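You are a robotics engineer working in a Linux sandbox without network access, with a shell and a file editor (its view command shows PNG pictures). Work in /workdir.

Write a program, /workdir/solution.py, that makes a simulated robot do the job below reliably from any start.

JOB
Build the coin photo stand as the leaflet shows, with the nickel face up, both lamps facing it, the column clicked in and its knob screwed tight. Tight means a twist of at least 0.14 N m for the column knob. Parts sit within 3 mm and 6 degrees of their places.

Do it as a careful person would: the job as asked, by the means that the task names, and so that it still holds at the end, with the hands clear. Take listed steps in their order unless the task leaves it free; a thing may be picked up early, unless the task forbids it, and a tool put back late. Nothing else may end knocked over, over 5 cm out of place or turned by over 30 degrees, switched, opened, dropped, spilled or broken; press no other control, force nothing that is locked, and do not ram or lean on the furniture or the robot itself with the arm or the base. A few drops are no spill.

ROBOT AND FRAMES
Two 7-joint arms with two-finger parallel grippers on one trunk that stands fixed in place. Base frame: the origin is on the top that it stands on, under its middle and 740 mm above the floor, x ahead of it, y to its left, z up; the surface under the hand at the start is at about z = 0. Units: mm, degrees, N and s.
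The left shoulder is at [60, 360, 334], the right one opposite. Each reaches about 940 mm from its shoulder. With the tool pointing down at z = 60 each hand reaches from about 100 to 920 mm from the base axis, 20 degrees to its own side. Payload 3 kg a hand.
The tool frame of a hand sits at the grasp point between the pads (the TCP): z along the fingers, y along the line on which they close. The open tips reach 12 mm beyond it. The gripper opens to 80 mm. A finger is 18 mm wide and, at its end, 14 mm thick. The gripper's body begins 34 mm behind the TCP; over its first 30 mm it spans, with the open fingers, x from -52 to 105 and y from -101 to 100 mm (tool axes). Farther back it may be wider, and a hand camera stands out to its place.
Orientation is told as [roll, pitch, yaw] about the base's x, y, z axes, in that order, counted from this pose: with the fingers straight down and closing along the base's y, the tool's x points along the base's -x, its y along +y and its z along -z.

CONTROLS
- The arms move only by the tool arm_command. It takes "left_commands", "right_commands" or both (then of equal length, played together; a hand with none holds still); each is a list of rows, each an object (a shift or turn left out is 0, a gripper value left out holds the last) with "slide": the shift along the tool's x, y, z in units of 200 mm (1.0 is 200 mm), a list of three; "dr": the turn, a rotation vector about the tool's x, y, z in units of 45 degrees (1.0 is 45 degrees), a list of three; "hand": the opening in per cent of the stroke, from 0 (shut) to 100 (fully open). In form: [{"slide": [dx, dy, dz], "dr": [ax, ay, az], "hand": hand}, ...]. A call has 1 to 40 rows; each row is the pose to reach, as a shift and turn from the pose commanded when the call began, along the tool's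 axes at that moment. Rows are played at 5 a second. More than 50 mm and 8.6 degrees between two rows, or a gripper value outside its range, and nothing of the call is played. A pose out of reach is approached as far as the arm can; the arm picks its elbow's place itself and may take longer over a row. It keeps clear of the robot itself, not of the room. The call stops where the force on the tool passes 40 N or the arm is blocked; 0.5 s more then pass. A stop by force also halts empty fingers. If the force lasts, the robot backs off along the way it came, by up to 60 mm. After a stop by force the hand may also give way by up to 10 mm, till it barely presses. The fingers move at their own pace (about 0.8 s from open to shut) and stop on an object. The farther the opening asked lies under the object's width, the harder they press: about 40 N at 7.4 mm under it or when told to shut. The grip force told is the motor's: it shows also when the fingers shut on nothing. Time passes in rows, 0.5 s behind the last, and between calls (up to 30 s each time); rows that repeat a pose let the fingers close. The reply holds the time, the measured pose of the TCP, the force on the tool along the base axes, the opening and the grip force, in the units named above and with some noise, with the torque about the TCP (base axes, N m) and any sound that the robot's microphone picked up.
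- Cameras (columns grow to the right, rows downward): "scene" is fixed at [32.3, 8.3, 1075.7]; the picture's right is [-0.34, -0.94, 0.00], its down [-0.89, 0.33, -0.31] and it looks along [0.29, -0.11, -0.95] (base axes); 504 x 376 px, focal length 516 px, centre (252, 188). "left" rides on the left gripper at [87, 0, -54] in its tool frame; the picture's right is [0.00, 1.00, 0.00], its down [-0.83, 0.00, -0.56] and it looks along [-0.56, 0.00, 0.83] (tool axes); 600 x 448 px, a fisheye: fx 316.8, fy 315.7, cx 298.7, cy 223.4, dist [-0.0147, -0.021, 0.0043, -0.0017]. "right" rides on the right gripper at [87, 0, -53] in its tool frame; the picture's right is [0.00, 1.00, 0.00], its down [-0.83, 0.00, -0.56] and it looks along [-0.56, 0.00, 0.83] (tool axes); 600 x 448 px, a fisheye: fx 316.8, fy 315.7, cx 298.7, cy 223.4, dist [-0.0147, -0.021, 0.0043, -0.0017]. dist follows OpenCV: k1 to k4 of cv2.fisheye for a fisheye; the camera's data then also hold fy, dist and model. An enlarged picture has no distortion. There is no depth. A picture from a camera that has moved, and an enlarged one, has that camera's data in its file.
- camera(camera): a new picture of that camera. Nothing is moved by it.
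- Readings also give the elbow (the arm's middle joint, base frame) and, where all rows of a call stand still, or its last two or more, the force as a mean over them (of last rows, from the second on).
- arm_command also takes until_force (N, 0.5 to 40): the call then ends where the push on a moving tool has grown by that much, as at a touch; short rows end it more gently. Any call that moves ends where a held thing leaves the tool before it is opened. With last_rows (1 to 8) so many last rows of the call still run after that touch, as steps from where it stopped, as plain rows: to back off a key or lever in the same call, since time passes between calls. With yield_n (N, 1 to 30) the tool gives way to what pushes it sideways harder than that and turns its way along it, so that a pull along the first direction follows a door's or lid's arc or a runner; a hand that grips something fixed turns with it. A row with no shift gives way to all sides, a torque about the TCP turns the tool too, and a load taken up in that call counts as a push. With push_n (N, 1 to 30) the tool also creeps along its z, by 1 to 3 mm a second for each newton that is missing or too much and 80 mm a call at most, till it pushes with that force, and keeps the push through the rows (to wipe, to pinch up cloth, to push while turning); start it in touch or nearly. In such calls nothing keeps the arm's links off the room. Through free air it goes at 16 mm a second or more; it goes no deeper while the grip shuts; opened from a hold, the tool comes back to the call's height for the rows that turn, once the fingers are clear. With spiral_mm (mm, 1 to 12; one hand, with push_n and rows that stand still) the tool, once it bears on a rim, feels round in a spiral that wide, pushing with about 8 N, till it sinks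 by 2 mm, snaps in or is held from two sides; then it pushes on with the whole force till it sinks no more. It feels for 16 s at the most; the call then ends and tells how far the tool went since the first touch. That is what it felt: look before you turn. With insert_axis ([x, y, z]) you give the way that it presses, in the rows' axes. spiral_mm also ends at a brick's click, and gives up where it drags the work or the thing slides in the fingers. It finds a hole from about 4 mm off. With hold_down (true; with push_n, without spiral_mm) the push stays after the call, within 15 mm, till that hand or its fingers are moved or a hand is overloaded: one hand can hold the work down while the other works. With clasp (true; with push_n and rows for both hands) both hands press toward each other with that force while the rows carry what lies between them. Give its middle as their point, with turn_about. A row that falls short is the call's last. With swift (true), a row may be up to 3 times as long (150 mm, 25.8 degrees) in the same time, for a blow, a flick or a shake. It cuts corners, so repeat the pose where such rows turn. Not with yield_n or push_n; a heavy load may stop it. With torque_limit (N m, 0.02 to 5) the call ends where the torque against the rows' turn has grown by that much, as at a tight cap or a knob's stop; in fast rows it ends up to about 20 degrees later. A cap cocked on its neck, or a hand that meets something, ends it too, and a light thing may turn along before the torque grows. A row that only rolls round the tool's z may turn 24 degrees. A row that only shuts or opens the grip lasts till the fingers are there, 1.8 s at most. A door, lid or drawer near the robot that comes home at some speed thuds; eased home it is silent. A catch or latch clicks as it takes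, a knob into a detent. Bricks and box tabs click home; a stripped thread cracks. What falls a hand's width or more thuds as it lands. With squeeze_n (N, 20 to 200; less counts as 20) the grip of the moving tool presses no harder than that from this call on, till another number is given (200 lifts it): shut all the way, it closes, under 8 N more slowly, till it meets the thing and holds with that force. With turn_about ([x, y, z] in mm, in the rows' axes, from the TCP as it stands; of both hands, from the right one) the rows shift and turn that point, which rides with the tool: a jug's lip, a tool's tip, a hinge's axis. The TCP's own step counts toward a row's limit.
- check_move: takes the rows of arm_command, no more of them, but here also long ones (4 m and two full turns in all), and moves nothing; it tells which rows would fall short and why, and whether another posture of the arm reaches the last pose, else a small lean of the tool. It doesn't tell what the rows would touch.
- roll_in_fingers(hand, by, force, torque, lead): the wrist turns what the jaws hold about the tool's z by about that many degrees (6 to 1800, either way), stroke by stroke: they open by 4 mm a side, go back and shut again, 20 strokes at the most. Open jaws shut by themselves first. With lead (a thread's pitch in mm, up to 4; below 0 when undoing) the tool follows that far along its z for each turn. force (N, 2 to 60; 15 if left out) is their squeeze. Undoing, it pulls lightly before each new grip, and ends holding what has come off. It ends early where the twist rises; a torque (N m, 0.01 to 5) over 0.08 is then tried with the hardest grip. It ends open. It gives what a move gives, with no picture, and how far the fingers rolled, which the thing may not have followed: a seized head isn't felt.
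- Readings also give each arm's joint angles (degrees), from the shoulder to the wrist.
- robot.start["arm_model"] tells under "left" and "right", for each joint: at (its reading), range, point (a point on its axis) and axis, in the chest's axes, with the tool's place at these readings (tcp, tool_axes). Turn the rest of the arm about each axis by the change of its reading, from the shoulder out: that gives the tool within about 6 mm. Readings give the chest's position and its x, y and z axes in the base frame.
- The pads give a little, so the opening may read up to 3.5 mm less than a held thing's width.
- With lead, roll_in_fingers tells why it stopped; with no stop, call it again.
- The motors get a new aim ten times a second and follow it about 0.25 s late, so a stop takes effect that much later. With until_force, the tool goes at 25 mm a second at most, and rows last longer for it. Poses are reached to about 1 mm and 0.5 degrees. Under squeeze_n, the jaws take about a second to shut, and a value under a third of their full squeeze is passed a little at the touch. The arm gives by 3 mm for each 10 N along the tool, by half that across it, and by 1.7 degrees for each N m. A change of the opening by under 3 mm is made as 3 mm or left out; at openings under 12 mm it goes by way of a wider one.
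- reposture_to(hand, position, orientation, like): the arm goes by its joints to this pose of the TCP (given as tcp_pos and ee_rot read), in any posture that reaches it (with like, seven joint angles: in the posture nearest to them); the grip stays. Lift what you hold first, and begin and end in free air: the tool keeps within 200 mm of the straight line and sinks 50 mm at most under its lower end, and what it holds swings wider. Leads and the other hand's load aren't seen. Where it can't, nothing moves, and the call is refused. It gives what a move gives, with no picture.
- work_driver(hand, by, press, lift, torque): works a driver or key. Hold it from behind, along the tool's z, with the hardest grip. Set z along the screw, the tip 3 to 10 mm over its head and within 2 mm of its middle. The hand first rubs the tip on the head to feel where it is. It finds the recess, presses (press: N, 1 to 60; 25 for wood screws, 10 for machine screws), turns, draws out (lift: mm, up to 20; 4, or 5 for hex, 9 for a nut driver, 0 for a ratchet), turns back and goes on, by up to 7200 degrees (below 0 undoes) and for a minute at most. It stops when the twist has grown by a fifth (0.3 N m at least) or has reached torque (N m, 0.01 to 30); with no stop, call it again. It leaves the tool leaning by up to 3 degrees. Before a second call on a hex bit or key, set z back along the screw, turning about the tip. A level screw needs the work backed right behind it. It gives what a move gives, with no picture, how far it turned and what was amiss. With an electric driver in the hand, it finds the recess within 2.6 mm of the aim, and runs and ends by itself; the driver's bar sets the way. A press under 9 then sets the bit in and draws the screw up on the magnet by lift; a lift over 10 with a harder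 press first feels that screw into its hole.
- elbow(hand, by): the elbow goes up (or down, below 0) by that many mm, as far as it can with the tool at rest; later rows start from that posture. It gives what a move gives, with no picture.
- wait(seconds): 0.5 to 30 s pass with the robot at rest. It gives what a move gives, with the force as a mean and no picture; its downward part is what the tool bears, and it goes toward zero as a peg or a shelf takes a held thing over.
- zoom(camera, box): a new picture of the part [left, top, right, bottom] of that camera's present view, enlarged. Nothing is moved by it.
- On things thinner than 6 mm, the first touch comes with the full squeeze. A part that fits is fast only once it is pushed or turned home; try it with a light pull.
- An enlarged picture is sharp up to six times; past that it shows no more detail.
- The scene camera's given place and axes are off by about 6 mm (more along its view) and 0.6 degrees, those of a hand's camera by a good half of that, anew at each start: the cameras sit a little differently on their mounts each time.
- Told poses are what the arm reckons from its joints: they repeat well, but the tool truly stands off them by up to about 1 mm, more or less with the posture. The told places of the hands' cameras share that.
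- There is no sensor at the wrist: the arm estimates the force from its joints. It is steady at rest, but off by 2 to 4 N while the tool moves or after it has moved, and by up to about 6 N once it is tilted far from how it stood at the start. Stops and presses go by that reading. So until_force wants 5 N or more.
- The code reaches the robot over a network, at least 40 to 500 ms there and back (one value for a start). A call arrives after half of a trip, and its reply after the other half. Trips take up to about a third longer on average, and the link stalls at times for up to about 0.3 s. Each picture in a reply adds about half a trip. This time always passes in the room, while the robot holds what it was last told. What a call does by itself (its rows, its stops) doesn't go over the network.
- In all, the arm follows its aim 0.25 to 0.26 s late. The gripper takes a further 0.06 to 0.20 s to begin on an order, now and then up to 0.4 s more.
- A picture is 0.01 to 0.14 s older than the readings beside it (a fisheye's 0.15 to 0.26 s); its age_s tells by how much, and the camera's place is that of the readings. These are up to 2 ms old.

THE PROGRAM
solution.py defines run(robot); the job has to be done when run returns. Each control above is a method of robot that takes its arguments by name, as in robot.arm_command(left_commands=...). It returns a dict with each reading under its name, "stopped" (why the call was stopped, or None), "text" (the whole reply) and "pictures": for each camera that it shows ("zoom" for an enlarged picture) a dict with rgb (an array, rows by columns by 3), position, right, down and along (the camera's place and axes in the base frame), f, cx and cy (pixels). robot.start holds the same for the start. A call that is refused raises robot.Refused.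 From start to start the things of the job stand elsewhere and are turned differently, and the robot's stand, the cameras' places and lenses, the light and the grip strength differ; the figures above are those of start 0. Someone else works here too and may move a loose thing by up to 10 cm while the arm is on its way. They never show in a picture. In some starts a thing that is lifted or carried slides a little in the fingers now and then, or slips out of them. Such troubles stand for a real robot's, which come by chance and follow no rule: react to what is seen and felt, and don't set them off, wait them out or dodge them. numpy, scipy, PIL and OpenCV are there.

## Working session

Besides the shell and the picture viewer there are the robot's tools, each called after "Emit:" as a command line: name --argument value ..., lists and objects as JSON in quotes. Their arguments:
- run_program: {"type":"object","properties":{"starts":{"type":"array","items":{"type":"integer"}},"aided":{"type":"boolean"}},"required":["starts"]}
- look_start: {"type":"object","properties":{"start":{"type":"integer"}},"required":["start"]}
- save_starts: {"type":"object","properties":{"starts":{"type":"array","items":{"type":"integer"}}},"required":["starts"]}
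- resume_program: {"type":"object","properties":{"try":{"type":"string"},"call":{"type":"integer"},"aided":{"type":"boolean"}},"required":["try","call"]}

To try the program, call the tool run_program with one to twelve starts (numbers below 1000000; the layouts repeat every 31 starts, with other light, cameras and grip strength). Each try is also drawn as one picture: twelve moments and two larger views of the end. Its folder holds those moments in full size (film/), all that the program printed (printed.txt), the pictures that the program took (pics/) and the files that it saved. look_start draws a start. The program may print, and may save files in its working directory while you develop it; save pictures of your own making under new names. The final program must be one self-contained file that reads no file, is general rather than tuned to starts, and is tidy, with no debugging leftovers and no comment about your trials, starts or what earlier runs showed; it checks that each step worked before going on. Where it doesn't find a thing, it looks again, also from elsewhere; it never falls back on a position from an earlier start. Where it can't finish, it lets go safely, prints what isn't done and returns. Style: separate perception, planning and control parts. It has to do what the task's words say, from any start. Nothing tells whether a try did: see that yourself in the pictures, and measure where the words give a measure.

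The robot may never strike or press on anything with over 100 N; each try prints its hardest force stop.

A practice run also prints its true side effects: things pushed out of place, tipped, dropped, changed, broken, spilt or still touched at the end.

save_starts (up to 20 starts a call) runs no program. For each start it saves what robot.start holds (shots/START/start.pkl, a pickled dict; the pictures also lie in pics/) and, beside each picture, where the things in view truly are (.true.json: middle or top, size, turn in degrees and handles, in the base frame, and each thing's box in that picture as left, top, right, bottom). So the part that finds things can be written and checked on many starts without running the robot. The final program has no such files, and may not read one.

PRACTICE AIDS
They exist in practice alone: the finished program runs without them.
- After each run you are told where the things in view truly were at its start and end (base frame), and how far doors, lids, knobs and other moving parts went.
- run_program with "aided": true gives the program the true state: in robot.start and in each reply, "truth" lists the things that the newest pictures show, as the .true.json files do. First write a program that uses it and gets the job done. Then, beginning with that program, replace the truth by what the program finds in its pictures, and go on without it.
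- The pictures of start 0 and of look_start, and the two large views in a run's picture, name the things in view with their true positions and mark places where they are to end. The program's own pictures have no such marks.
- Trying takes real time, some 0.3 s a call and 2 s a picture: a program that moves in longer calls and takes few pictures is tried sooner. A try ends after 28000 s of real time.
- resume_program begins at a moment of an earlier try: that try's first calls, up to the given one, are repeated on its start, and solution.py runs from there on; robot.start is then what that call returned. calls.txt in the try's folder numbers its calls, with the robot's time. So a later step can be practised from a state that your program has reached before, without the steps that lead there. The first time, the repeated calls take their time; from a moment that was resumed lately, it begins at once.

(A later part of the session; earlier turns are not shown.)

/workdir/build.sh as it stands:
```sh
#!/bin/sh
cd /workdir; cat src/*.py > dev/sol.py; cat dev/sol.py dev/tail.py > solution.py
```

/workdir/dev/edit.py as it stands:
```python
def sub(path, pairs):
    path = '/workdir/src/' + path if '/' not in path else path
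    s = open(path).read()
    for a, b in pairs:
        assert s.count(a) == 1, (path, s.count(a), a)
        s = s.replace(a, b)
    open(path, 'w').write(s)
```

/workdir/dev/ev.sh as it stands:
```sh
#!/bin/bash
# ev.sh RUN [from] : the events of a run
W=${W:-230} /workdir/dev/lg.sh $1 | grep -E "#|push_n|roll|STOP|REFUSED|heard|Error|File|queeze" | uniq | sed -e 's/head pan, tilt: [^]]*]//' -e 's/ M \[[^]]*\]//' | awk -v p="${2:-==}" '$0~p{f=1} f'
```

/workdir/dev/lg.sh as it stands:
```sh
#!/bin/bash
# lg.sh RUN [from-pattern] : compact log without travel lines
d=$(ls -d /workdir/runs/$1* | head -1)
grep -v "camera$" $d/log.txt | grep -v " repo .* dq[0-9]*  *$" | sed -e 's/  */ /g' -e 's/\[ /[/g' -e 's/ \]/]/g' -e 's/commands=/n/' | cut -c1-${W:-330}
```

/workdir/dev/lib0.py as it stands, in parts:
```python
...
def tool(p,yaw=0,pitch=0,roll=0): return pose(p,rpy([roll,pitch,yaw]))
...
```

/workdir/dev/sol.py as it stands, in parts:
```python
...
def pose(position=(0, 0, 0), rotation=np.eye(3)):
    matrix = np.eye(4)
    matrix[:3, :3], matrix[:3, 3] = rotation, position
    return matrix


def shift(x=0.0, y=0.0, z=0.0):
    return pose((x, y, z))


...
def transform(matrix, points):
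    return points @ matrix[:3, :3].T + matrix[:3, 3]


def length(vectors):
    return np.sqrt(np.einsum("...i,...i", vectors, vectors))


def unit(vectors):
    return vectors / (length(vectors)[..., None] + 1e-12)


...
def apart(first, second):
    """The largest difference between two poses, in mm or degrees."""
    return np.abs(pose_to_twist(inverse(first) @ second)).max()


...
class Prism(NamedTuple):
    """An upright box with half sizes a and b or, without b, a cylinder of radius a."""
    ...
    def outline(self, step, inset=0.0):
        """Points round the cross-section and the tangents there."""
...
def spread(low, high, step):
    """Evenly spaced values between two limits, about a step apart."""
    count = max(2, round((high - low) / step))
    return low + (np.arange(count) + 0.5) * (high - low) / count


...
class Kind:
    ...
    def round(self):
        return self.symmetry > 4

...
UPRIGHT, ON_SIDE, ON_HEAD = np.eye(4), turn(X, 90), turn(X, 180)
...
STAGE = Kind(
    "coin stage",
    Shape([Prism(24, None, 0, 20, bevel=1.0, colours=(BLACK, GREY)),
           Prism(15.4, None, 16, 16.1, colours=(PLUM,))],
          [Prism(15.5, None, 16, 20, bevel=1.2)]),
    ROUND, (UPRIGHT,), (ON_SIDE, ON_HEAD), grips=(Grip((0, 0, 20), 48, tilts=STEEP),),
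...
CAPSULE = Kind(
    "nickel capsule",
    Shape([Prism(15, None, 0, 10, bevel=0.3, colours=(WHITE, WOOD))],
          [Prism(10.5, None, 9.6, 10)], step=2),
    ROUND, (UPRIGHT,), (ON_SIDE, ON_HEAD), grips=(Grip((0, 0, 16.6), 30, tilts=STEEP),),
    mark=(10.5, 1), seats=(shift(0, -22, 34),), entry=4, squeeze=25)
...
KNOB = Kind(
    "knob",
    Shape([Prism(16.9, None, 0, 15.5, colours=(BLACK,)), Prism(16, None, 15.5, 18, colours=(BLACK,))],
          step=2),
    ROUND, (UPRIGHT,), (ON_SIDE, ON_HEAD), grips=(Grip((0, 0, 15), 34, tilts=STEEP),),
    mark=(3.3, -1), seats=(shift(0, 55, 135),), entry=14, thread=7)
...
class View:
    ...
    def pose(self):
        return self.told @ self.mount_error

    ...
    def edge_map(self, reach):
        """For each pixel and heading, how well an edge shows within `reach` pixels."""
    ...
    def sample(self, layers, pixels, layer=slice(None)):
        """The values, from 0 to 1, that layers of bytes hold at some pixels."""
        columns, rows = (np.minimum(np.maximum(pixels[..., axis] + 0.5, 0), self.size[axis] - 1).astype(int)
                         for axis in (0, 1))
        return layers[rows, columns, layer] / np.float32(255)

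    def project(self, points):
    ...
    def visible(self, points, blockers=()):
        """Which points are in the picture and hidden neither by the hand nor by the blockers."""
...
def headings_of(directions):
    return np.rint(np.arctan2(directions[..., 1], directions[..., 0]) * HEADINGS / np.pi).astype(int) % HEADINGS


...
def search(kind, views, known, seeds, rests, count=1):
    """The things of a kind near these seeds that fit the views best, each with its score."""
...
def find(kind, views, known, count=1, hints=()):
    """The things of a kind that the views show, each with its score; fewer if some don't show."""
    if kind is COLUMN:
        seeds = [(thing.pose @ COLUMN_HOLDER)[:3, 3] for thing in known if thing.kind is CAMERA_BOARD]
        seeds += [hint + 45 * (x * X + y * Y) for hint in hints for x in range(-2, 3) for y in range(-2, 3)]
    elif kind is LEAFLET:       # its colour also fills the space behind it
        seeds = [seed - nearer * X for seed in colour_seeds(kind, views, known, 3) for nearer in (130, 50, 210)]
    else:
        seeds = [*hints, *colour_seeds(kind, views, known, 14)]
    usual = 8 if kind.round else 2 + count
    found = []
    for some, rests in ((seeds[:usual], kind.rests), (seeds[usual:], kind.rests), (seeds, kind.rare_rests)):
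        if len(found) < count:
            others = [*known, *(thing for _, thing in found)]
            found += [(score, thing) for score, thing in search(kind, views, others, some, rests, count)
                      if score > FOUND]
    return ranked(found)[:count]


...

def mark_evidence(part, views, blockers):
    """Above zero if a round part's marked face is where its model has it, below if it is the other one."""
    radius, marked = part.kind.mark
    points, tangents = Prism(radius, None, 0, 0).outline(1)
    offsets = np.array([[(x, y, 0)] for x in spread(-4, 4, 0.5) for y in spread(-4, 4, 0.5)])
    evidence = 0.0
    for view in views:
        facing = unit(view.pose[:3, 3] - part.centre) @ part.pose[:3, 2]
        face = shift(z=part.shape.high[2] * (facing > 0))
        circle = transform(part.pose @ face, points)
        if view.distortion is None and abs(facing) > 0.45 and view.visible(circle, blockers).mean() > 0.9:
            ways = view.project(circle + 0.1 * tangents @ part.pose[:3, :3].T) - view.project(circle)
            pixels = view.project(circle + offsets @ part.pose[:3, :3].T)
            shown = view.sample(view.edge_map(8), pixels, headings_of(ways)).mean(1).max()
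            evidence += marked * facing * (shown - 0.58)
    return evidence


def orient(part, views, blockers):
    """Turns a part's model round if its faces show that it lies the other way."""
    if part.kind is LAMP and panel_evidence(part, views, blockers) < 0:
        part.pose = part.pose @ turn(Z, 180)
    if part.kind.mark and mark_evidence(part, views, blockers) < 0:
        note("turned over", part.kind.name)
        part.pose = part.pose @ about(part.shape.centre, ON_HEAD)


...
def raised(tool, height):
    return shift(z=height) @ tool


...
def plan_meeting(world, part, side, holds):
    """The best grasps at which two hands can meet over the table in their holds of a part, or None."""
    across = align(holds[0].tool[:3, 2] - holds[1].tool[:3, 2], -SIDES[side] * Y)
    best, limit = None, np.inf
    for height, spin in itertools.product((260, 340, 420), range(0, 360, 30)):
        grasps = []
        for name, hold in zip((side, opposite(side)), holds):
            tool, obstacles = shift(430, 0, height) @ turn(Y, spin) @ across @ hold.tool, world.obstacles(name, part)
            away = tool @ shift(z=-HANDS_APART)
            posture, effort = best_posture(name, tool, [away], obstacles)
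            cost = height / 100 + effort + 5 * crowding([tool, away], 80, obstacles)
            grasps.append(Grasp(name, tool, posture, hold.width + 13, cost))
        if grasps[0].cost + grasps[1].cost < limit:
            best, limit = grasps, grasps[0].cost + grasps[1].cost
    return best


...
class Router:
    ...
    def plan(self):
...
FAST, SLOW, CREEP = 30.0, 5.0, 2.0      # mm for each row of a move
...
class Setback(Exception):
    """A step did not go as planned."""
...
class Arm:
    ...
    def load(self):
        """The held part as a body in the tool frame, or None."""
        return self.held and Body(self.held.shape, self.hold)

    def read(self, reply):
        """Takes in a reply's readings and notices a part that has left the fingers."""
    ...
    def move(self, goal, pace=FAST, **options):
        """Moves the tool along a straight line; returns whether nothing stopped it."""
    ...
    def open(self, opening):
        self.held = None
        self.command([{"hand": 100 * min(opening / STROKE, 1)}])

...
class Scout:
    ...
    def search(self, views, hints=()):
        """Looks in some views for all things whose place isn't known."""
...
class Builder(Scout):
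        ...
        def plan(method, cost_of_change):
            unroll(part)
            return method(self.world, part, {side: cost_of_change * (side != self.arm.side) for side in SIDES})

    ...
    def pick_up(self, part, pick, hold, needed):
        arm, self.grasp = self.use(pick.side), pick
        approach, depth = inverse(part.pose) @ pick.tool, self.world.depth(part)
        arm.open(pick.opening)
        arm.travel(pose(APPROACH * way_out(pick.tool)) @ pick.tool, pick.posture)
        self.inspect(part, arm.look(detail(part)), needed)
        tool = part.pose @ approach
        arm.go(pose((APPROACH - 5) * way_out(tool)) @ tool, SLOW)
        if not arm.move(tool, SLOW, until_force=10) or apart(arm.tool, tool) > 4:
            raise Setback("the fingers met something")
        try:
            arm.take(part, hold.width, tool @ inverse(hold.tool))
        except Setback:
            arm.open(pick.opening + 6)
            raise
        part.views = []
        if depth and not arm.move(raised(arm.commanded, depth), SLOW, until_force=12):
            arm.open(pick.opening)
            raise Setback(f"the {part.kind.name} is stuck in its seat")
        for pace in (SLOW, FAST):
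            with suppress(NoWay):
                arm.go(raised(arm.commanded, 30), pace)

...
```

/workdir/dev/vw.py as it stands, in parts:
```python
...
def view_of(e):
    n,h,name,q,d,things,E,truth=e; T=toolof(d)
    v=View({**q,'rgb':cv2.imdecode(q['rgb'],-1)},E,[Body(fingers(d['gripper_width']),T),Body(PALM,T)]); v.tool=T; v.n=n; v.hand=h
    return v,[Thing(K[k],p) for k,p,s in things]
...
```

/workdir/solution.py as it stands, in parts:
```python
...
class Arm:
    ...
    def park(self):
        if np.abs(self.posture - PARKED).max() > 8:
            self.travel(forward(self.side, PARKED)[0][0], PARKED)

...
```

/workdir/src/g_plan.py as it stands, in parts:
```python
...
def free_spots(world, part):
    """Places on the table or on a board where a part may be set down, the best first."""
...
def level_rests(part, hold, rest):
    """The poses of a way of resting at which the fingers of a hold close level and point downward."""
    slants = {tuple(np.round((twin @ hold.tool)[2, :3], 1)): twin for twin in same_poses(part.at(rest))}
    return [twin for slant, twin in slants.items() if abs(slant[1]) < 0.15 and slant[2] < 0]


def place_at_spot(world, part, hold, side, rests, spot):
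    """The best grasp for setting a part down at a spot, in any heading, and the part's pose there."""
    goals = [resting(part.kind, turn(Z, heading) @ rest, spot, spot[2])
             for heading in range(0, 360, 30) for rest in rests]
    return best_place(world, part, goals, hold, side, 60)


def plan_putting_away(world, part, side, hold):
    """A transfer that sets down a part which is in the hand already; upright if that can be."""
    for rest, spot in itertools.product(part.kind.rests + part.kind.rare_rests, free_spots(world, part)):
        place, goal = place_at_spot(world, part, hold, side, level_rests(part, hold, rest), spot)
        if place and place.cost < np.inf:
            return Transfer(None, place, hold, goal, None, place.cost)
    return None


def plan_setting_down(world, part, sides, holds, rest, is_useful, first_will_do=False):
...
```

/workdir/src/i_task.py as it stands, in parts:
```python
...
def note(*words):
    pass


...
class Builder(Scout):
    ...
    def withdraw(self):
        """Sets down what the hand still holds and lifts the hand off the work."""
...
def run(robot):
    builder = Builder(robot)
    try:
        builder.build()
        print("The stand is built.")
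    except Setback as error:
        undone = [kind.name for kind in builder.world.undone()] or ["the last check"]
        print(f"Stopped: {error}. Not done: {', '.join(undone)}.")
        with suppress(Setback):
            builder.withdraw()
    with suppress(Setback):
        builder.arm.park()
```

```bash
cd /workdir/dev && export OMP_NUM_THREADS=1 && cat edit.py && python3 - <<'E'
from edit import sub
sub('d_detect.py', [("""    usual = 8 if kind.round else 2 + count
    found = []
    for some, rests in ((seeds[:usual], kind.rests), (seeds[usual:], kind.rests), (seeds, kind.rare_rests)):
""","""    usual, likely = 8 if kind.round else 2 + count, kind.rests + kind.rare_rests * bool(hints)
    found = []
    for some, rests in ((seeds[:usual], likely), (seeds[usual:], kind.rests), (seeds, kind.rare_rests)):
""")])
s=open('/workdir/src/e_track.py').read()
a=s.index('def mark_evidence'); b=s.index('def orient')
s=s[:a]+'''def circle_shown(view, face, radius):
    """Above zero if a view shows a circle of this radius in the middle of a face, else below."""
    points, tangents = Prism(radius, None, 0, 0).outline(1)
    offsets = np.array([[(x, y, 0)] for x in spread(-4, 4, 0.5) for y in spread(-4, 4, 0.5)])
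    ways = view.project(transform(face, points + 0.1 * tangents)) - view.project(transform(face, points))
    pixels = view.project(transform(face, points + offsets))
    return view.sample(view.edge_map(8), pixels, headings_of(ways)).mean(1).max() - 0.58


def coin_shown(view, face, radius):
    """Above zero if the disc in the middle of a face shines like the coin, below if it is its black backing."""
    circles = (transform(face, Prism(radius + more, None, 0, 0).outline(1)[0]) for more in (-4, 2))
    disc, rim = (np.median(view.sample(view.rgb, view.project(circle)).mean(1)) + 0.05 for circle in circles)
    return np.log(disc / rim) + 0.9


def mark_evidence(part, views, blockers):
    """Above zero if a round part's marked face is where its model has it, below if it is the other one."""
    (radius, marked), shown = part.kind.mark, coin_shown if part.kind is CAPSULE else circle_shown
    evidence = 0.0
    for view in views:
        facing = unit(view.pose[:3, 3] - part.centre) @ part.pose[:3, 2]
        face = raised(part.pose, 0) @ shift(z=part.shape.high[2] * (facing > 0))
        mark = transform(face, Prism(radius, None, 0, 0).outline(1)[0])
        if view.distortion is None and abs(facing) > 0.45 and view.visible(mark, blockers).mean() > 0.9:
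            evidence += marked * facing * shown(view, face, radius)
    return evidence


'''.replace("raised(part.pose, 0)","part.pose")+s[b:]
open('/workdir/src/e_track.py','w').write(s)
sub('i_task.py', [("""        if not arm.move(tool, SLOW, until_force=10) or apart(arm.tool, tool) > 4:
            raise Setback("the fingers met something")""","""        arm.move(tool, SLOW, until_force=10)
        if apart(arm.tool, tool) > 3:
            raise Setback("the fingers met something")""")])
sub('g_plan.py', [("itertools.product((260, 340, 420), range(0, 360, 30))","itertools.product((260, 340, 420), range(10, 360, 30))")])
E
cd .. && ./build.sh && cd dev && grep -n "def apart" -A6 sol.py && cat > t21.py <<'E'
from vw import *
for r,a,b in (('025_start11',204,216),('025_start8',196,210)):
    P=load(r); es=[e for e in P if a<e[0]<b and e[2]=='camera']; print([e[0] for e in es])
    V=[view_of(e)[0] for e in es]; th=view_of(es[-1])[1]; th=[t for t in th if t.kind is not KNOB]
    hint=np.array([290,203,24.]) if '11' in r else np.array([556,-280,16.])
    t0=time.time(); f=find(KNOB,V,th,1,[hint]); print([(round(s,2),t.centre,t.pose[:3,2]) for s,t in f],time.time()-t0)
    for rest in (UPRIGHT,ON_SIDE): print([(round(s,2),t.centre,t.pose[:3,2]) for s,t in search(KNOB,V,th,[hint],[rest])])
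for r in ['013_start8','017_start5','017_start9','021_start4','025_start11','025_start6','025_start8']:
    out={STAGE:[],CAPSULE:[],KNOB:[]}
    for e in load(r):
        if e[2]!='zoom' or e[4]['gripper_width']<36: continue
        v,th=view_of(e)
        for c in th:
            if c.kind in out and length(v.project(c.centre)-v.size/2)<40 and (length(v.tool[:3,3]-c.centre)>25) and len(out[c.kind])<16:
                out[c.kind].append('%d:%.2f'%(e[0],mark_evidence(c,[v],[t.bulk for t in th if t is not c])))
    print(r,'S',*out[STAGE],'C',*out[CAPSULE],' K',*out[KNOB])
E
python3 t21.py
```

```text
def sub(path, pairs):
    path = '/workdir/src/' + path if '/' not in path else path
    s = open(path).read()
    for a, b in pairs:
        assert s.count(a) == 1, (path, s.count(a), a)
        s = s.replace(a, b)
    open(path, 'w').write(s)
73:def apart(first, second):
74-    """The largest difference between two poses, in mm or degrees."""
75-    return np.abs(pose_to_twist(inverse(first) @ second)).max()
76-
77-
78-def align(start, goal):
79-    """The smallest rotation that takes one direction into another."""
[208, 211, 215]
[(np.float64(0.73), array([279.27, 201.15,  24.72]), array([ 0.01, -1.  ,  0.01]))] 1.20487642288208
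[(np.float64(0.44), array([281.12, 203.58,  17.03]), array([ 0.04, -0.29,  0.96]))]
[(np.float64(0.73), array([279.27, 201.15,  24.72]), array([ 0.01, -1.  ,  0.01]))]
[199, 203, 208]
[(np.float64(0.68), array([ 556.78, -271.79,   16.31]), array([ 0.87, -0.5 , -0.04]))] 1.2864413261413574
[(np.float64(0.51), array([ 557.99, -271.97,   13.66]), array([-0.36,  0.27,  0.89]))]
[(np.float64(0.68), array([ 556.76, -271.79,   16.34]), array([ 0.85, -0.53, -0.04]))]
013_start8 S 84:0.29 88:0.31 94:0.23 120:0.31 C 125:0.62 131:0.53 138:0.46  K
017_start5 S 82:0.31 87:0.26 113:0.29 C 131:0.80 138:0.60 155:0.80 162:0.18 180:0.81 188:0.27 210:0.82 217:0.32 232:0.80 239:0.62 254:0.78 263:0.70 285:0.81 293:0.31 316:0.81 323:0.05  K
017_start9 S 80:0.32 85:0.27 111:0.30 C 116:0.25 120:0.20 125:0.00 136:0.23 140:0.20 146:0.21 152:0.23 162:0.00 173:0.23 177:0.20 187:0.73 202:0.24 206:0.17 212:0.53 222:0.55 226:0.58  K
021_start4 S 76:0.28 81:0.25 107:0.31 C 116:0.51 121:0.56 146:1.02 180:1.29  K
025_start11 S 224:0.31 235:-0.24 282:0.00 286:0.00 291:0.00 346:-0.41 350:0.42 355:0.32 403:0.31 C 77:0.42 89:-0.66 134:-0.33  K 143:0.39 156:-0.21 204:-0.11
025_start6 S C 116:0.60 125:0.30 140:-0.47  K 78:0.00 86:0.47 97:-0.20
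025_start8 S 219:0.26 230:-0.26 279:0.00 283:0.00 290:-0.27 C 80:0.56 90:-0.68  K 148:-0.27 195:-0.17
```

```bash
cd /workdir && sed -n '/^def all_holds/,/^def level_rests/p' src/g_plan.py | sed -n 10,90p
```

```text
            touched = contact(kind, grip, tool)
            if len(touched) >= 32:
                lever = length(cross(touched.mean(0) - kind.shape.centre, tool[:3, 1]))
                found.append(Hold(200 / len(touched) + lever / 12, grip.width, tool))
    return found


def approaches(part, hold):
    """The tool poses, with their costs, that lead to a hold. Closing fingers right a leaning part a little."""
    rolls = (0,) if is_flat(part, 4) else (0, 10, -10)
    tools = [(place @ hold.tool @ about(8 * Z, turn(X, roll)), abs(roll) / 4)
             for roll in rolls for place in same_poses(part)]
    return [(tool, cost) for tool, cost in tools if points_down(tool)]


def holds_with_room(world, part):
    """Of all holds of a part, those for which the hand has room, the best first."""
    obstacles, found = world.obstacles("left"), []
    for hold in all_holds(part.kind):
        with suppress(ValueError):
            tools, costs = map(np.array, zip(*approaches(part, hold)))
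            room = spare_room(tools, hold.width + 7, None, obstacles).min(0)
            found.append((hold.cost + (costs + tilt_cost(tools) + nearness(room))[room > 0].min(), hold))
    return [hold for _, hold in sorted(found, key=lambda entry: entry[0])]


def picks(world, part, hold, sides):
    """For each arm that can, its best grasp of a part in a given hold; the best first."""
    obstacles = {side: world.obstacles(side) for side in sides}
    found = sorted((grasp._replace(cost=grasp.cost + cost + sides[grasp.side] + world.doubt(grasp))
                    for tool, cost in approaches(part, hold)
                    for grasp in grasps_at(tool, hold.width, 90, obstacles, list(sides))), key=lambda grasp: grasp.cost)
    return [grasp for index, grasp in enumerate(found)
            if grasp.cost < np.inf and all(grasp.side != better.side for better in found[:index])]


def best_place(world, part, goals, hold, side, rise):
    """The best grasp for letting a part go at one of the goals, and that goal."""
    others = world.obstacles(side, part)
    found = [(grasp._replace(cost=grasp.cost + world.doubt(grasp)), goal) for goal in goals
             for grasp in grasps_at(goal @ hold.tool, hold.width, rise, {side: [*others, Body(part.shape, goal)]}, [side])]
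    return min(found, key=lambda entry: entry[0].cost, default=(None, None))


def plan_fitting(world, part, sides, limit):
    """The best transfer of a part straight to a free seat, if one costs less than the limit."""
    kind, best = part.kind, None
    for hold in usual_holds(kind):
        camera_below = hold.tool[2, 0] < -0.6
        if hold.cost >= limit or camera_below or kind is KNOB and hold.tool[2, 2] > -0.999:
            continue
        for pick in picks(world, part, hold, sides):
            for seat in world.free_seats(kind) if hold.cost + pick.cost < limit else ():
                goals = [world.seat_pose(seat) @ twin for twin in kind.twins]
                place, goal = best_place(world, part, goals, hold, pick.side, kind.entry + 45)
                if place and hold.cost + pick.cost + place.cost < limit:
                    limit = hold.cost + pick.cost + place.cost
                    best = Transfer(pick, place, hold, goal, seat, limit)
    return best


def free_spots(world, part):
    """Places on the table or on a board where a part may be set down, the best first."""
    grid = np.array([(x, y, 0.0) for x in range(170, 620, 20) for y in range(-520, 340, 20)])
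    boards = [thing for thing in world.things if thing.kind in (STAGE_BOARD, CAMERA_BOARD)]
    for board in boards:
        inset = np.abs(transform(inverse(board.pose), grid)[:, :2]) - board.shape.high[:2]
        grid[inset.max(1) < -25, 2] = BOARD_TOP
    others = [body for body in world.obstacles("left", part) if body.shape.high[2] > 0]
    low, high = (np.min([body.distance(grid + z * Z) for body in others], 0) for z in (4, 60))
    on_board = grid[:, 2] > 0
    holders = [Body(Shape(board.shape.solids[1:]), board.pose) for board in boards]
    low[on_board] = np.min([body.distance(grid[on_board] + 4 * Z)
                            for body in (*holders, *world.blockers(part, *boards))], 0)
    worth = (np.minimum(low, 70) + np.minimum(high, 110) - length(grid - world.the(BASE).centre) / 8
             - np.maximum(0, 280 - grid[:, 0]))
    spots = []
    for index in np.argsort(-worth):
        if low[index] > 42 and all(length(grid[index] - spot) > 55 for spot in spots):
            spots.append(grid[index])
    return spots
```

```bash
cd /workdir/dev && python3 - <<'E'
from edit import sub
sub('g_plan.py', [("""def place_at_spot(world, part, hold, side, rests, spot):
    \"\"\"The best grasp for setting a part down at a spot, in any heading, and the part's pose there.\"\"\"
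""","""def place_at_spot(world, part, hold, side, rests, spot):
    \"\"\"The best grasp for letting a part go at a spot, in any heading, and the part's pose there.\"\"\"
"""),
("""    \"\"\"A transfer that sets down a part which is in the hand already; upright if that can be.\"\"\"
    for rest, spot in itertools.product(part.kind.rests + part.kind.rare_rests, free_spots(world, part)):
        place, goal = place_at_spot(world, part, hold, side, level_rests(part, hold, rest), spot)
""","""    \"\"\"A transfer that sets down a part which is in the hand already; upright if that can be.

    Where the fingers reach under the part, it is let go from a little higher.
    \"\"\"
    rests, spots = part.kind.rests + part.kind.rare_rests, free_spots(world, part)
    for height, rest, spot in itertools.product((0, 7, 14), rests, spots):
        place, goal = place_at_spot(world, part, hold, side, level_rests(part, hold, rest), spot + height * Z)
""")])
sub('i_task.py', [("""    except Setback as error:
        undone = [kind.name for kind in builder.world.undone()] or ["the last check"]
        print(f"Stopped: {error}. Not done: {', '.join(undone)}.")
        with suppress(Setback):
            builder.withdraw()
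    with suppress(Setback):
        builder.arm.park()""","""    except Exception as error:
        undone = [kind.name for kind in builder.world.undone()] or ["the last check"]
        print(f"Stopped: {error}. Not done: {', '.join(undone)}.")
        note("FAILED", _tb.format_exc())
        with suppress(Exception):
            builder.withdraw()
    with suppress(Setback, robot.Refused):
        builder.arm.park()""")])
E
cd .. && ./build.sh && python3 -c "import ast;ast.parse(open('solution.py').read())" && tail -3 solution.py | cut -c1-80
```

```text
    note("real time", _time.time() - t, "cpu", _time.process_time())
    _pickle.dump(spy.pics, open("pics.pkl", "wb"))
    _pickle.dump(([(t.kind.name, t.pose, t.seat) for t in _B[0].world.things], _
```

Emit:
run_program --starts '[6,0,3,9,13,15]'

```text
start 6: the program ran to its end; ended at 1024 s after 629 calls; force stops 0; side effects: none; picture: runs/026_start6/film.png
truly, at the start (base frame, mm): photo stand base middle [304.0, -153.0, 20.0], turned 160.0 degrees; coin stage middle [250.0, 12.0, 18.0], turned -44.0 degrees; nickel capsule middle [221.0, 149.0, 11.0], turned -37.0 degrees; diffuser tube middle [349.0, 87.0, 28.0], turned 140.0 degrees; plug-in lamp middle [277.0, 240.0, 36.0], turned -146.0 degrees; plug-in lamp middle [518.0, 132.0, 18.0], turned 151.0 degrees; height spacer middle [455.0, -278.0, 16.0], turned -46.0 degrees; camera arm middle [297.0, -354.0, 18.0], turned 60.0 degrees; macro camera middle [329.0, -500.0, 49.0], turned 20.0 degrees; square column middle [412.0, -375.0, 80.0], turned -93.0 degrees; column knob middle [211.0, -479.0, 17.0], turned 62.0 degrees; photo stand leaflet middle [627.0, -149.0, 133.0], turned -77.0 degrees; camera parts board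 middle [339.0, -437.0, 14.0], turned -93.0 degrees; stage parts board middle [335.0, 95.0, 11.0], turned -90.0 degrees
truly, at the end (base frame, mm): photo stand base middle [303.0, -153.0, 20.0], turned 160.0 degrees; coin stage middle [310.0, -132.0, 28.0], turned -50.0 degrees; nickel capsule middle [311.0, -132.0, 39.0], turned 141.0 degrees; diffuser tube middle [311.0, -133.0, 44.0], turned -75.0 degrees; plug-in lamp middle [249.0, -110.0, 46.0], turned 70.0 degrees; plug-in lamp middle [373.0, -155.0, 46.0], turned -110.0 degrees; height spacer middle [285.0, -205.0, 78.0], turned -20.0 degrees; camera arm middle [298.0, -167.0, 125.0], turned 160.0 degrees; macro camera middle [310.0, -133.0, 130.0], turned -45.0 degrees; square column middle [285.0, -205.0, 78.0], turned 160.0 degrees; column knob middle [285.0, -205.0, 146.0], turned 76.0 degrees
The stand is built.

start 0: the program ran to its end; ended at 1229 s after 797 calls; force stops 0; side effects: none; picture: runs/026_start0/film.png
truly, at the start (base frame, mm): photo stand base middle [362.0, -76.0, 20.0], turned -87.0 degrees; coin stage middle [228.0, 153.0, 18.0], turned 175.0 degrees; nickel capsule middle [299.0, 314.0, 9.0], turned -93.0 degrees; diffuser tube middle [404.0, 166.0, 28.0], turned -100.0 degrees; plug-in lamp middle [228.0, 292.0, 44.0], turned 4.0 degrees; plug-in lamp middle [493.0, 266.0, 18.0], turned -126.0 degrees; height spacer middle [431.0, -261.0, 46.0], turned -142.0 degrees; camera arm middle [238.0, -264.0, 18.0], turned -75.0 degrees; macro camera middle [326.0, -432.0, 49.0], turned 90.0 degrees; square column middle [386.0, -262.0, 80.0], turned -89.0 degrees; column knob middle [258.0, -388.0, 18.0], turned -123.0 degrees; photo stand leaflet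 middle [609.0, 52.0, 133.0], turned -98.0 degrees; camera parts board middle [318.0, -329.0, 14.0], turned -89.0 degrees; stage parts board middle [335.0, 195.0, 11.0], turned -90.0 degrees
truly, at the end (base frame, mm): photo stand base middle [362.0, -76.0, 20.0], turned -87.0 degrees; coin stage middle [340.0, -77.0, 28.0], turned -59.0 degrees; nickel capsule middle [340.0, -77.0, 39.0], turned -150.0 degrees; diffuser tube middle [341.0, -78.0, 44.0], turned -176.0 degrees; plug-in lamp middle [343.0, -143.0, 46.0], turned -177.0 degrees; plug-in lamp middle [337.0, -11.0, 46.0], turned 3.0 degrees; height spacer middle [417.0, -73.0, 78.0], turned -177.0 degrees; camera arm middle [377.0, -75.0, 125.0], turned -87.0 degrees; macro camera middle [340.0, -76.0, 129.0], turned 36.0 degrees; column knob middle [417.0, -73.0, 146.0], turned -130.0 degrees
The stand is built.

start 3: the program ran to its end; ended at 969 s after 607 calls; force stops 0; side effects: none; picture: runs/026_start3/film.png
truly, at the start (base frame, mm): photo stand base middle [290.0, -156.0, 20.0], turned 94.0 degrees; coin stage middle [303.0, 33.0, 18.0], turned 150.0 degrees; nickel capsule middle [207.0, 229.0, 5.0], turned -112.0 degrees; diffuser tube middle [402.0, 49.0, 28.0], turned -63.0 degrees; plug-in lamp middle [311.0, 183.0, 44.0], turned -84.0 degrees; plug-in lamp middle [508.0, 175.0, 18.0], turned 176.0 degrees; height spacer middle [320.0, -522.0, 46.0], turned 28.0 degrees; camera arm middle [320.0, -328.0, 18.0], turned -124.0 degrees; macro camera middle [514.0, -430.0, 19.0], turned 115.0 degrees; square column middle [405.0, -355.0, 80.0], turned -90.0 degrees; column knob middle [232.0, -497.0, 18.0], turned -12.0 degrees; photo stand leaflet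 middle [616.0, -95.0, 133.0], turned -101.0 degrees; camera parts board middle [335.0, -420.0, 14.0], turned -90.0 degrees; stage parts board middle [335.0, 95.0, 11.0], turned -90.0 degrees
truly, at the end (base frame, mm): photo stand base middle [289.0, -156.0, 20.0], turned 93.0 degrees; coin stage middle [311.0, -155.0, 28.0], turned -146.0 degrees; nickel capsule middle [311.0, -155.0, 39.0], turned 148.0 degrees; diffuser tube middle [312.0, -155.0, 44.0], turned 150.0 degrees; plug-in lamp middle [315.0, -220.0, 46.0], turned -177.0 degrees; plug-in lamp middle [307.0, -89.0, 46.0], turned 3.0 degrees; height spacer middle [234.0, -159.0, 78.0], turned 4.0 degrees; camera arm middle [274.0, -157.0, 125.0], turned 93.0 degrees; macro camera middle [311.0, -155.0, 129.0], turned -8.0 degrees; square column middle [234.0, -159.0, 78.0], turned -87.0 degrees; column knob middle [234.0, -159.0, 146.0], turned -37.0 degrees
The stand is built.

start 9: the program ran to its end; ended at 1294 s after 731 calls; force stops 0; side effects: none; picture: runs/026_start9/film.png
truly, at the start (base frame, mm): photo stand base middle [356.0, 47.0, 20.0], turned 72.0 degrees; coin stage middle [278.0, 264.0, 18.0], turned -48.0 degrees; nickel capsule middle [217.0, 383.0, 10.0], turned 44.0 degrees; diffuser tube middle [363.0, 246.0, 28.0], turned -173.0 degrees; plug-in lamp middle [319.0, 453.0, 8.0], turned -161.0 degrees; plug-in lamp middle [382.0, 367.0, 44.0], turned -10.0 degrees; height spacer middle [499.0, -232.0, 16.0], turned 16.0 degrees; camera arm middle [330.0, -190.0, 18.0], turned 0.0 degrees; macro camera middle [408.0, -319.0, 49.0], turned 11.0 degrees; square column middle [405.0, -155.0, 80.0], turned -90.0 degrees; column knob middle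 [232.0, -242.0, 18.0], turned -2.0 degrees; photo stand leaflet middle [622.0, 2.0, 133.0], turned -82.0 degrees; camera parts board middle [335.0, -220.0, 14.0], turned -90.0 degrees; stage parts board middle [335.0, 295.0, 11.0], turned -90.0 degrees
truly, at the end (base frame, mm): photo stand base middle [356.0, 46.0, 20.0], turned 71.0 degrees; coin stage middle [377.0, 39.0, 28.0], turned -67.0 degrees; nickel capsule middle [377.0, 40.0, 39.0], turned 149.0 degrees; diffuser tube middle [378.0, 40.0, 44.0], turned -12.0 degrees; plug-in lamp middle [356.0, -23.0, 46.0], turned 161.0 degrees; plug-in lamp middle [399.0, 101.0, 46.0], turned -19.0 degrees; height spacer middle [304.0, 65.0, 78.0], turned 71.0 degrees; camera arm middle [342.0, 51.0, 125.0], turned 70.0 degrees; macro camera middle [377.0, 38.0, 129.0], turned 67.0 degrees; column knob middle [304.0, 64.0, 146.0], turned -41.0 degrees
The stand is built.

start 13: the program ran to its end; ended at 1069 s after 575 calls; force stops 0; side effects: none; picture: runs/026_start13/film.png
truly, at the start (base frame, mm): photo stand base middle [354.0, 28.0, 20.0], turned 82.0 degrees; coin stage middle [229.0, 267.0, 18.0], turned 84.0 degrees; nickel capsule middle [306.0, 313.0, 13.0], turned 146.0 degrees; diffuser tube middle [343.0, 246.0, 28.0], turned 11.0 degrees; plug-in lamp middle [332.0, 372.0, 44.0], turned 106.0 degrees; plug-in lamp middle [401.0, 367.0, 44.0], turned 72.0 degrees; height spacer middle [313.0, -325.0, 46.0], turned -70.0 degrees; camera arm middle [330.0, -190.0, 18.0], turned 0.0 degrees; macro camera middle [424.0, -277.0, 49.0], turned -89.0 degrees; square column middle [405.0, -155.0, 80.0], turned -90.0 degrees; column knob middle [183.0, -245.0, 10.0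], turned 85.0 degrees; photo stand leaflet middle [584.0, 155.0, 133.0], turned -94.0 degrees; camera parts board middle [335.0, -220.0, 14.0], turned -90.0 degrees; stage parts board middle [329.0, 284.0, 11.0], turned -89.0 degrees
truly, at the end (base frame, mm): photo stand base middle [354.0, 28.0, 20.0], turned 81.0 degrees; coin stage middle [376.0, 24.0, 28.0], turned 91.0 degrees; nickel capsule middle [377.0, 24.0, 39.0], turned -13.0 degrees; diffuser tube middle [376.0, 25.0, 44.0], turned -42.0 degrees; plug-in lamp middle [386.0, 90.0, 46.0], turned -9.0 degrees; plug-in lamp middle [366.0, -41.0, 46.0], turned 172.0 degrees; height spacer middle [300.0, 36.0, 78.0], turned 171.0 degrees; camera arm middle [339.0, 30.0, 125.0], turned 81.0 degrees; macro camera middle [376.0, 24.0, 129.0], turned 172.0 degrees; column knob middle [300.0, 36.0, 146.0], turned -116.0 degrees
The stand is built.

start 15: the program ran to its end; ended at 955 s after 625 calls; force stops 0; side effects: none; picture: runs/026_start15/film.png
truly, at the start (base frame, mm): photo stand base middle [381.0, 64.0, 20.0], turned -87.0 degrees; coin stage middle [291.0, 278.0, 18.0], turned 94.0 degrees; nickel capsule middle [263.0, 399.0, 13.0], turned 9.0 degrees; diffuser tube middle [370.0, 259.0, 28.0], turned 52.0 degrees; plug-in lamp middle [309.0, 347.0, 44.0], turned -119.0 degrees; plug-in lamp middle [168.0, 182.0, 8.0], turned 131.0 degrees; height spacer middle [320.0, -372.0, 16.0], turned -168.0 degrees; camera arm middle [233.0, -131.0, 18.0], turned -128.0 degrees; macro camera middle [373.0, -287.0, 49.0], turned -61.0 degrees; square column middle [407.0, -145.0, 80.0], turned -86.0 degrees; column knob middle [213.0, -249.0, 15.0], turned -38.0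 degrees; photo stand leaflet middle [627.0, 35.0, 133.0], turned -79.0 degrees; stage parts board middle [334.0, 297.0, 11.0], turned -89.0 degrees; camera parts board middle [341.0, -215.0, 14.0], turned -86.0 degrees
truly, at the end (base frame, mm): photo stand base middle [381.0, 64.0, 20.0], turned -87.0 degrees; coin stage middle [359.0, 63.0, 28.0], turned -143.0 degrees; nickel capsule middle [358.0, 63.0, 39.0], turned 41.0 degrees; diffuser tube middle [359.0, 63.0, 44.0], turned -20.0 degrees; plug-in lamp middle [363.0, -4.0, 46.0], turned -177.0 degrees; plug-in lamp middle [356.0, 129.0, 46.0], turned 3.0 degrees; height spacer middle [436.0, 67.0, 78.0], turned 3.0 degrees; camera arm middle [397.0, 65.0, 125.0], turned -88.0 degrees; macro camera middle [360.0, 64.0, 129.0], turned -28.0 degrees; column knob middle [436.0, 67.0, 146.0], turned -66.0 degrees
The stand is built.
```

```bash
cd /workdir && cat > dev/sb.sh <<'E'
#!/bin/bash
# sb.sh RUNPREFIX : setbacks, sounds, plans that are not straight to the seat
for d in /workdir/runs/$1*; do echo "--- $(basename $d)"; grep -E "SETBACK|REFUSED|heard|FAILED|turned over|real time|HANDOVER|# plan.*\]$|held thing|== .* [1-9][0-9]*$" $d/log.txt | sed -E -e 's/ M \[[^]]*\]//' -e 's/ +/ /g' -e 's/^([0-9]+ t[0-9]+ [a-z_]+ [lr]).*(heard.*)/\1 \2/' -e 's/^([0-9]+ t[0-9]+ [a-z_]+ [lr]).*(the held thing left).*/\1 \2/' -e 's/REFUSED.*/REFUSED/' | cut -c1-${W:-130}; done
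E
chmod +x dev/sb.sh; dev/sb.sh 026
```

```text
--- 026_start0
 # SETBACK the diffuser tube is not where it was
 # == diffuser tube 1
 # plan [491.95 266.15 18.28] [ 0.99 -0.16 0. ] right 0.01 9.74 0.0 [ 551.83 -248.92 18. ]
 # == lamp 1
 # plan [ 570.67 -278.57 16.82] [ 0.49 -0.87 -0. ] right 45.04 11.38 45.0 [ 570.17 -279.9 0. ]
 # == lamp 2
 # SETBACK the lamp is not where it was
 # == lamp 3
 # plan [ 549.74 -240.8 17.99] [-0.51 0.86 0. ] right 15.0 9.49 15.0 [ 586. -339.54 18. ]
 # == lamp 4
 # plan [ 550.76 -338.83 17.67] [-1. -0.01 0. ] right 15.0 11.9 75.0 [ 570.17 -279.9 0. ]
 # == lamp 5
497 t666 arm_ l heard: snap
 # plan [ 257.71 -388.43 17.15] [0. 0. 1.] left 45.0 13.65 45.0 [ 550. -280. 0.]
604 reposture_to REFUSED
 # == knob 1
700 t1091 repo l the held thing left
 # SETBACK the macro camera is not where it was
 # == macro camera 1
 # plan [ 263.4 -389.61 27.77] [-0.91 0.41 0.09] left 17.81 12.37 10.0 [ 590.35 -280. 16. ]
 # == macro camera 2
 # real time 1471.3 cpu 141.1
--- 026_start13
 # turned over knob
 # plan [305.72 312.49 13.15] [ 0. -0. 1.] right 15.0 9.07 15.0 [ 550. -180. 0.]
132 t234 repo r the held thing left
 # SETBACK the nickel capsule is not where it was
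 # == nickel capsule 1
 # turned over nickel capsule
 # plan [ 472.51 -434.1 4.82] [-0. -0. -1.] right 0.0 HANDOVER
 # == nickel capsule 2
389 t631 arm_ r heard: snap
482 reposture_to REFUSED
 # turned over knob
 # real time 1285.08 cpu 71.7
--- 026_start15
 # plan [262.43 399.06 12.77] [ 0. -0. 1.] left 15.0 13.12 15.0 [530. 320. 0.]
 # == nickel capsule 1
 # turned over nickel capsule
 # plan [167.21 181.85 8.22] [-0.76 -0.65 -0. ] right 15.0 17.17 75.0 [ 570.1 -299.83 0. ]
 # == lamp 1
377 t484 arm_ r heard: snap
 # plan [ 319.14 -372.53 16.37] [ 0.21 -0.98 -0. ] right 30.0 22.1 60.0 [ 570. -300. 0.]
 # == spacer 1
 # plan [ 213.18 -249.32 14.88] [-0.32 -0.03 0.95] left 5.75 8.43 15.0 [530. 320. 0.]
 # == knob 1
 # real time 1209.15 cpu 85.96
--- 026_start3
130 reposture_to REFUSED
 # plan [507.37 174.7 17.38] [ 0.99 -0.15 -0. ] left 15.0 11.8 75.0 [370. 300.2 0. ]
 # == lamp 1
288 reposture_to REFUSED
352 t468 arm_ l heard: snap
 # plan [ 232.85 -496.68 16.94] [-0. -0. 1.] right 15.01 11.49 15.0 [450. -80. 0.]
481 reposture_to REFUSED
 # == knob 1
 # real time 1254.95 cpu 75.35
--- 026_start6
 # plan [517.55 132.31 17.92] [1. 0.04 0. ] left 30.0 5.71 30.0 [580.51 199.1 18. ]
 # == lamp 1
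 # plan [550.51 178.59 17.78] [-0.85 -0.53 0. ] left 0.01 7.58 0.0 [549.8 144. 18. ]
 # == lamp 2
382 t520 arm_ l heard: snap
 # plan [ 211.16 -478.49 16.35] [-0.43 0.03 0.9 ] right 8.26 18.8 30.0 [550. 180. 0.]
 # == knob 1
 # real time 1252.83 cpu 100.26
--- 026_start9
 # plan [216.77 383.12 10.97] [-0.38 -0. 0.92] right 9.91 17.58 7.42 [ 568.08 -340.01 5.76]
 # SETBACK the arm finds no way there
 # == nickel capsule 1
 # plan [217.01 383.11 11.27] [-0.39 0. 0.92] left 14.41 23.92 7.31 [548.33 320.96 5.79]
152 reposture_to REFUSED
 # == nickel capsule 2
 # SETBACK the nickel capsule is not where it was
 # == nickel capsule 3
 # plan [318.86 452.97 8.14] [-0.32 0.95 -0. ] left 45.0 14.4 45.0 [550.17 320.1 0. ]
 # == lamp 1
 # SETBACK the lamp is not where it was
 # == lamp 2
 # plan [518.02 301.62 8.14] [-0.86 -0.5 -0. ] left 29.99 11.07 30.0 [366. 240.1 16.4]
 # == lamp 1
 # plan [330.22 239.88 16.14] [-1. -0.01 0. ] left 15.0 19.19 75.0 [550.1 320.17 0. ]
410 reposture_to REFUSED
 # == lamp 2
500 t807 arm_ l heard: snap
 # SETBACK the spacer is not where it was
 # == spacer 1
528 reposture_to REFUSED
 # plan [ 512.49 -284.12 16.15] [0.94 0.34 0. ] right 15.0 10.34 15.0 [ 607.5 -340. 16. ]
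 # == spacer 2
 # real time 1475.64 cpu 211.52
```

```bash
cd /workdir && W=200 dev/ev.sh 026_start15 "== nickel capsule 1" | sed -n 1,22p; echo; W=200 dev/ev.sh 026_start0 "== lamp 0" | sed -n 1,75p
```

```text
 # == nickel capsule 1
 # inspect 0.91 [0.41 1.84 -0.01]
 # plan [530.41 321.84 4.99] [0. 0. 1.] left 0.0 3.95 0.06 seat
 # inspect 0.91 [0.22 0.13 -0.04]
169 t244 arm_ l n4 queeze_n=25 [530.2 321.9 16.8] [0. -0. -90.] w 28.4 g 24.3 F [-0.9 0. 2.5] 
 # held 0.82 [-1.1 0.66 0.61 -0.04 0.05 0.]
 # base 0.69 [-1.1 1.69 -0.01 -0.1 0.01 0.04]
 # held 0.82 [0.14 -0.19 0.33 0.05 -0.09 -0.]
 # base 0.73 [0.22 0.13 0.03 -0.01 0.02 -0.05]
 # miss [0.49 0.18 -0.]
186 t262 arm_ l n9 il_force=9 [358.5 62.6 50.8] [0. -0. -42.] w 28.4 g 24.8 F [0.9 -0.4 2.7] STOP 
 # down [0.02 -0.12 -0.93 0.15 -0.19 -0.18]
 # seated 0.84 [-0.29 -0.52 -0.71 -0.04 -0.54 -0.]
 # turned over nickel capsule
 # seated 0.67 [-1.14 -0.88 0.87 0.52 0.04 -0.]
 # == diffuser tube 0
 # inspect 0.91 [-0.11 -0.22 0.]
 # plan [369.73 258.45 27.91] [0. 0. 1.] right 0.02 1.06 0.07 seat
 # inspect 0.86 [-1.1 0.22 0.06]
216 t300 arm_ r n4 queeze_n=20 [369.2 258.7 37.7] [-0. 0. -105.] w 56.1 g 18.5 F [-1.1 -0.6 1.5] 
 # held 0.69 [0.12 -0.39 0.17 -0.12 0.02 -0.]
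 # base 0.68 [0.23 -1.59 0.11 0.05 -0.08 -0.01]

 # == lamp 0
 # inspect 0.76 [-1.17 1.66 -0.35]
 # plan [491.95 266.15 18.28] [0.99 -0.16 0.] right 0.01 9.74 0.0 [551.83 -248.92 18.]
 # inspect 0.8 [0.23 0.89 -0.39]
226 t305 arm_ r n4 queeze_n=60 [513. 264. 22.4] [0. 0. -9.] w 16.0 g 40.4 F [0.1 -0.1 0.6] 
 # held 0.73 [-0.46 0.54 0.47 -0.05 0.41 -0.24]
 # miss [0.39 0.1 -0.]
238 t320 arm_ r n7 il_force=9 [581.3 -298.2 22.5] [0. -0. -60.] w 16.0 g 39.9 F [-0.1 -0.1 0.3] STOP 
 # down [0.52 0.2 -0.35 0.05 0.02 -0.04]
 # == lamp 1
 # inspect 0.78 [0.67 1.43 -1.18]
 # plan [570.67 -278.57 16.82] [0.49 -0.87 -0.] right 45.04 11.38 45.0 [570.17 -279.9 0.]
 # inspect 0.85 [-0.64 -1.18 1.18]
257 t349 arm_ r n4 queeze_n=60 [583.5 -303.4 24.9] [3. 45. -58.] w 16.0 g 40.3 F [-3.1 0.5 0.1] 
 # held 0.6 [-3.12 -0.26 3.24 0.21 -15.24 -0.01]
 # miss [-0.31 -0.23 -0.]
267 t363 arm_ r n6 il_force=9 [576.3 -290. 68.4] [0. -30. 120.] w 15.0 g 40.0 F [-2.1 0.6 0.7] STOP 
 # down [0.33 -0.39 3.42 -0.16 -0.3 -0.2]
 # == lamp 2
 # inspect 0.16 [-1.21 0.95 -0.]
 # SETBACK the lamp is not where it was
 # == lamp 3
 # found lamp 0.51 [548.68 -240.1 17.32] [-0.5 0.86 -0.01]
 # inspect 0.77 [1.37 -0.68 0.55]
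 # plan [549.74 -240.8 17.99] [-0.51 0.86 0.] right 15.0 9.49 15.0 [586. -339.54 18.]
 # inspect 0.9 [-1.29 0.97 0.12]
343 t483 arm_ r n4 queeze_n=60 [551.3 -243.5 19.2] [0. -15. 120.] w 16.0 g 40.6 F [-1.8 0.8 0.3] 
 # held 0.8 [-1.23 -0.02 1.12 -0.02 -0. -0.18]
 # miss [0.51 -0.2 -0.]
352 t493 arm_ r n7 il_force=9 [554.9 -339.4 19.1] [0. -15. -180.] w 16.0 g 39.6 F [-0.1 0.5 0.7] STOP 
 # down [0.37 0. -0.48 0.12 -0. -0.13]
 # == lamp 4
 # inspect 0.75 [0.76 1.17 -0.33]
 # plan [550.76 -338.83 17.67] [-1. -0.01 0.] right 15.0 11.9 75.0 [570.17 -279.9 0.]
 # inspect 0.89 [0.23 -0.65 0.28]
368 t518 arm_ r n4 queeze_n=60 [528.2 -339.3 22.4] [-0. -15. 1.] w 16.0 g 39.7 F [-0.6 -0.6 1.1] 
 # held 0.78 [-0.74 0.04 0.96 -0.03 -0.25 -0.09]
 # miss [-0.44 -0.19 -0.]
380 t533 arm_ r n7 il_force=9 [573.2 -284. 58.8] [1. 75. -59.] w 16.0 g 40.3 F [-4.8 -0.2 2.1] STOP 
 # down [-1.07 -0.17 -0.88 -0.08 0.24 0.1]
 # == lamp 5
 # inspect 0.72 [0.36 -0.13 -0.29]
 # plan [570.36 -280.13 35.71] [-0. -0. 1.] right 0.03 0.68 0.02 seat
 # inspect 0.71 [0.03 -0.13 -0.18]
399 t554 arm_ r n4 queeze_n=60 [570.7 -279.9 56.7] [0. -0. 30.] w 36.0 g 40.5 F [0.3 -0.2 0.8] 
 # held 0.63 [-0.18 -0.17 0.33 -0.03 -0.94 0.04]
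 # base 0.7 [0.04 -0.26 -0.12 -0. 0.02 -0.07]
 # held 0.61 [-0.65 0.59 0.27 -0.03 0.55 -0.05]
 # base 0.72 [-0.23 -0.21 -0.09 0. -0. 0.]
 # miss [-0.58 0.1 -0.]
417 t572 arm_ r n3 il_force=11 [335.9 -10.4 66.8] [-0. 0. 92.] w 36.0 g 40.2 F [-1.2 0. 1.5] STOP 
 # down [-0. -0.81 -1.2 -0.22 0.22 0.03]
 # seated 0.63 [-0.01 0.81 -2.24 1.52 -0.37 0.5]
 # == lamp 0
 # inspect 0.73 [-0.79 0.64 -0.35]
 # plan [226.98 291.85 44.07] [0. -0. 1.] right 0.01 6.25 0.02 seat
 # inspect 0.84 [-0.35 0.14 -0.13]
438 t595 arm_ r n4 queeze_n=60 [226.4 292.2 64.8] [-0. 0. -177.] w 16.0 g 40.2 F [-0.6 -0.8 0.4] 
 # held 0.79 [-0.29 0.36 0.21 -0.1 -0.64 0.12]
 # base 0.7 [-0.09 0.8 0.34 0. 0. 0.07]
 # held 0.8 [0.12 -0.32 0.12 -0.16 0.08 0.03]
 # base 0.69 [0.46 -0.21 -0.05 -0. 0.01 -0.02]
 # miss [-0.14 0.18 -0.]
455 t614 arm_ r n3 il_force=11 [342.8 -141.9 66.8] [-0. 1. 2.] w 16.0 g 40.0 F [-0.1 -0.4 1.] STOP 
 # down [0.26 0.41 -0.41 -0.07 0.05 -0.19]
 # seated 0.69 [0.3 0.12 -0.53 -0.03 -0.39 -0.37]
 # == column 0
 # inspect 0.7 [-0.08 -0.91 -0.01]
 # plan [385.82 -261.73 79.68] [0. -0. 1.] left 0.03 1.45 0.03 seat
 # inspect 0.84 [0.02 -0.93 -0.2]
479 t644 arm_ l n4 queeze_n=70 [386.2 -261.5 123.9] [-0. 0. -88.] w 20.1 g 40.4 F [-0.5 -1.5 -1.3] 
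 # held 0.59 [0.46 0.47 0.12 0.06 -0.64 -0.02]
 # base 0.68 [0.19 0.48 0.44 -0.03 -0.01 -0.09]
 # held 0.62 [-0.69 -0.14 -0.04 0.1 0.33 -0.07]
 # base 0.66 [-0.21 -0.09 0.04 -0.01 0. -0.03]
```

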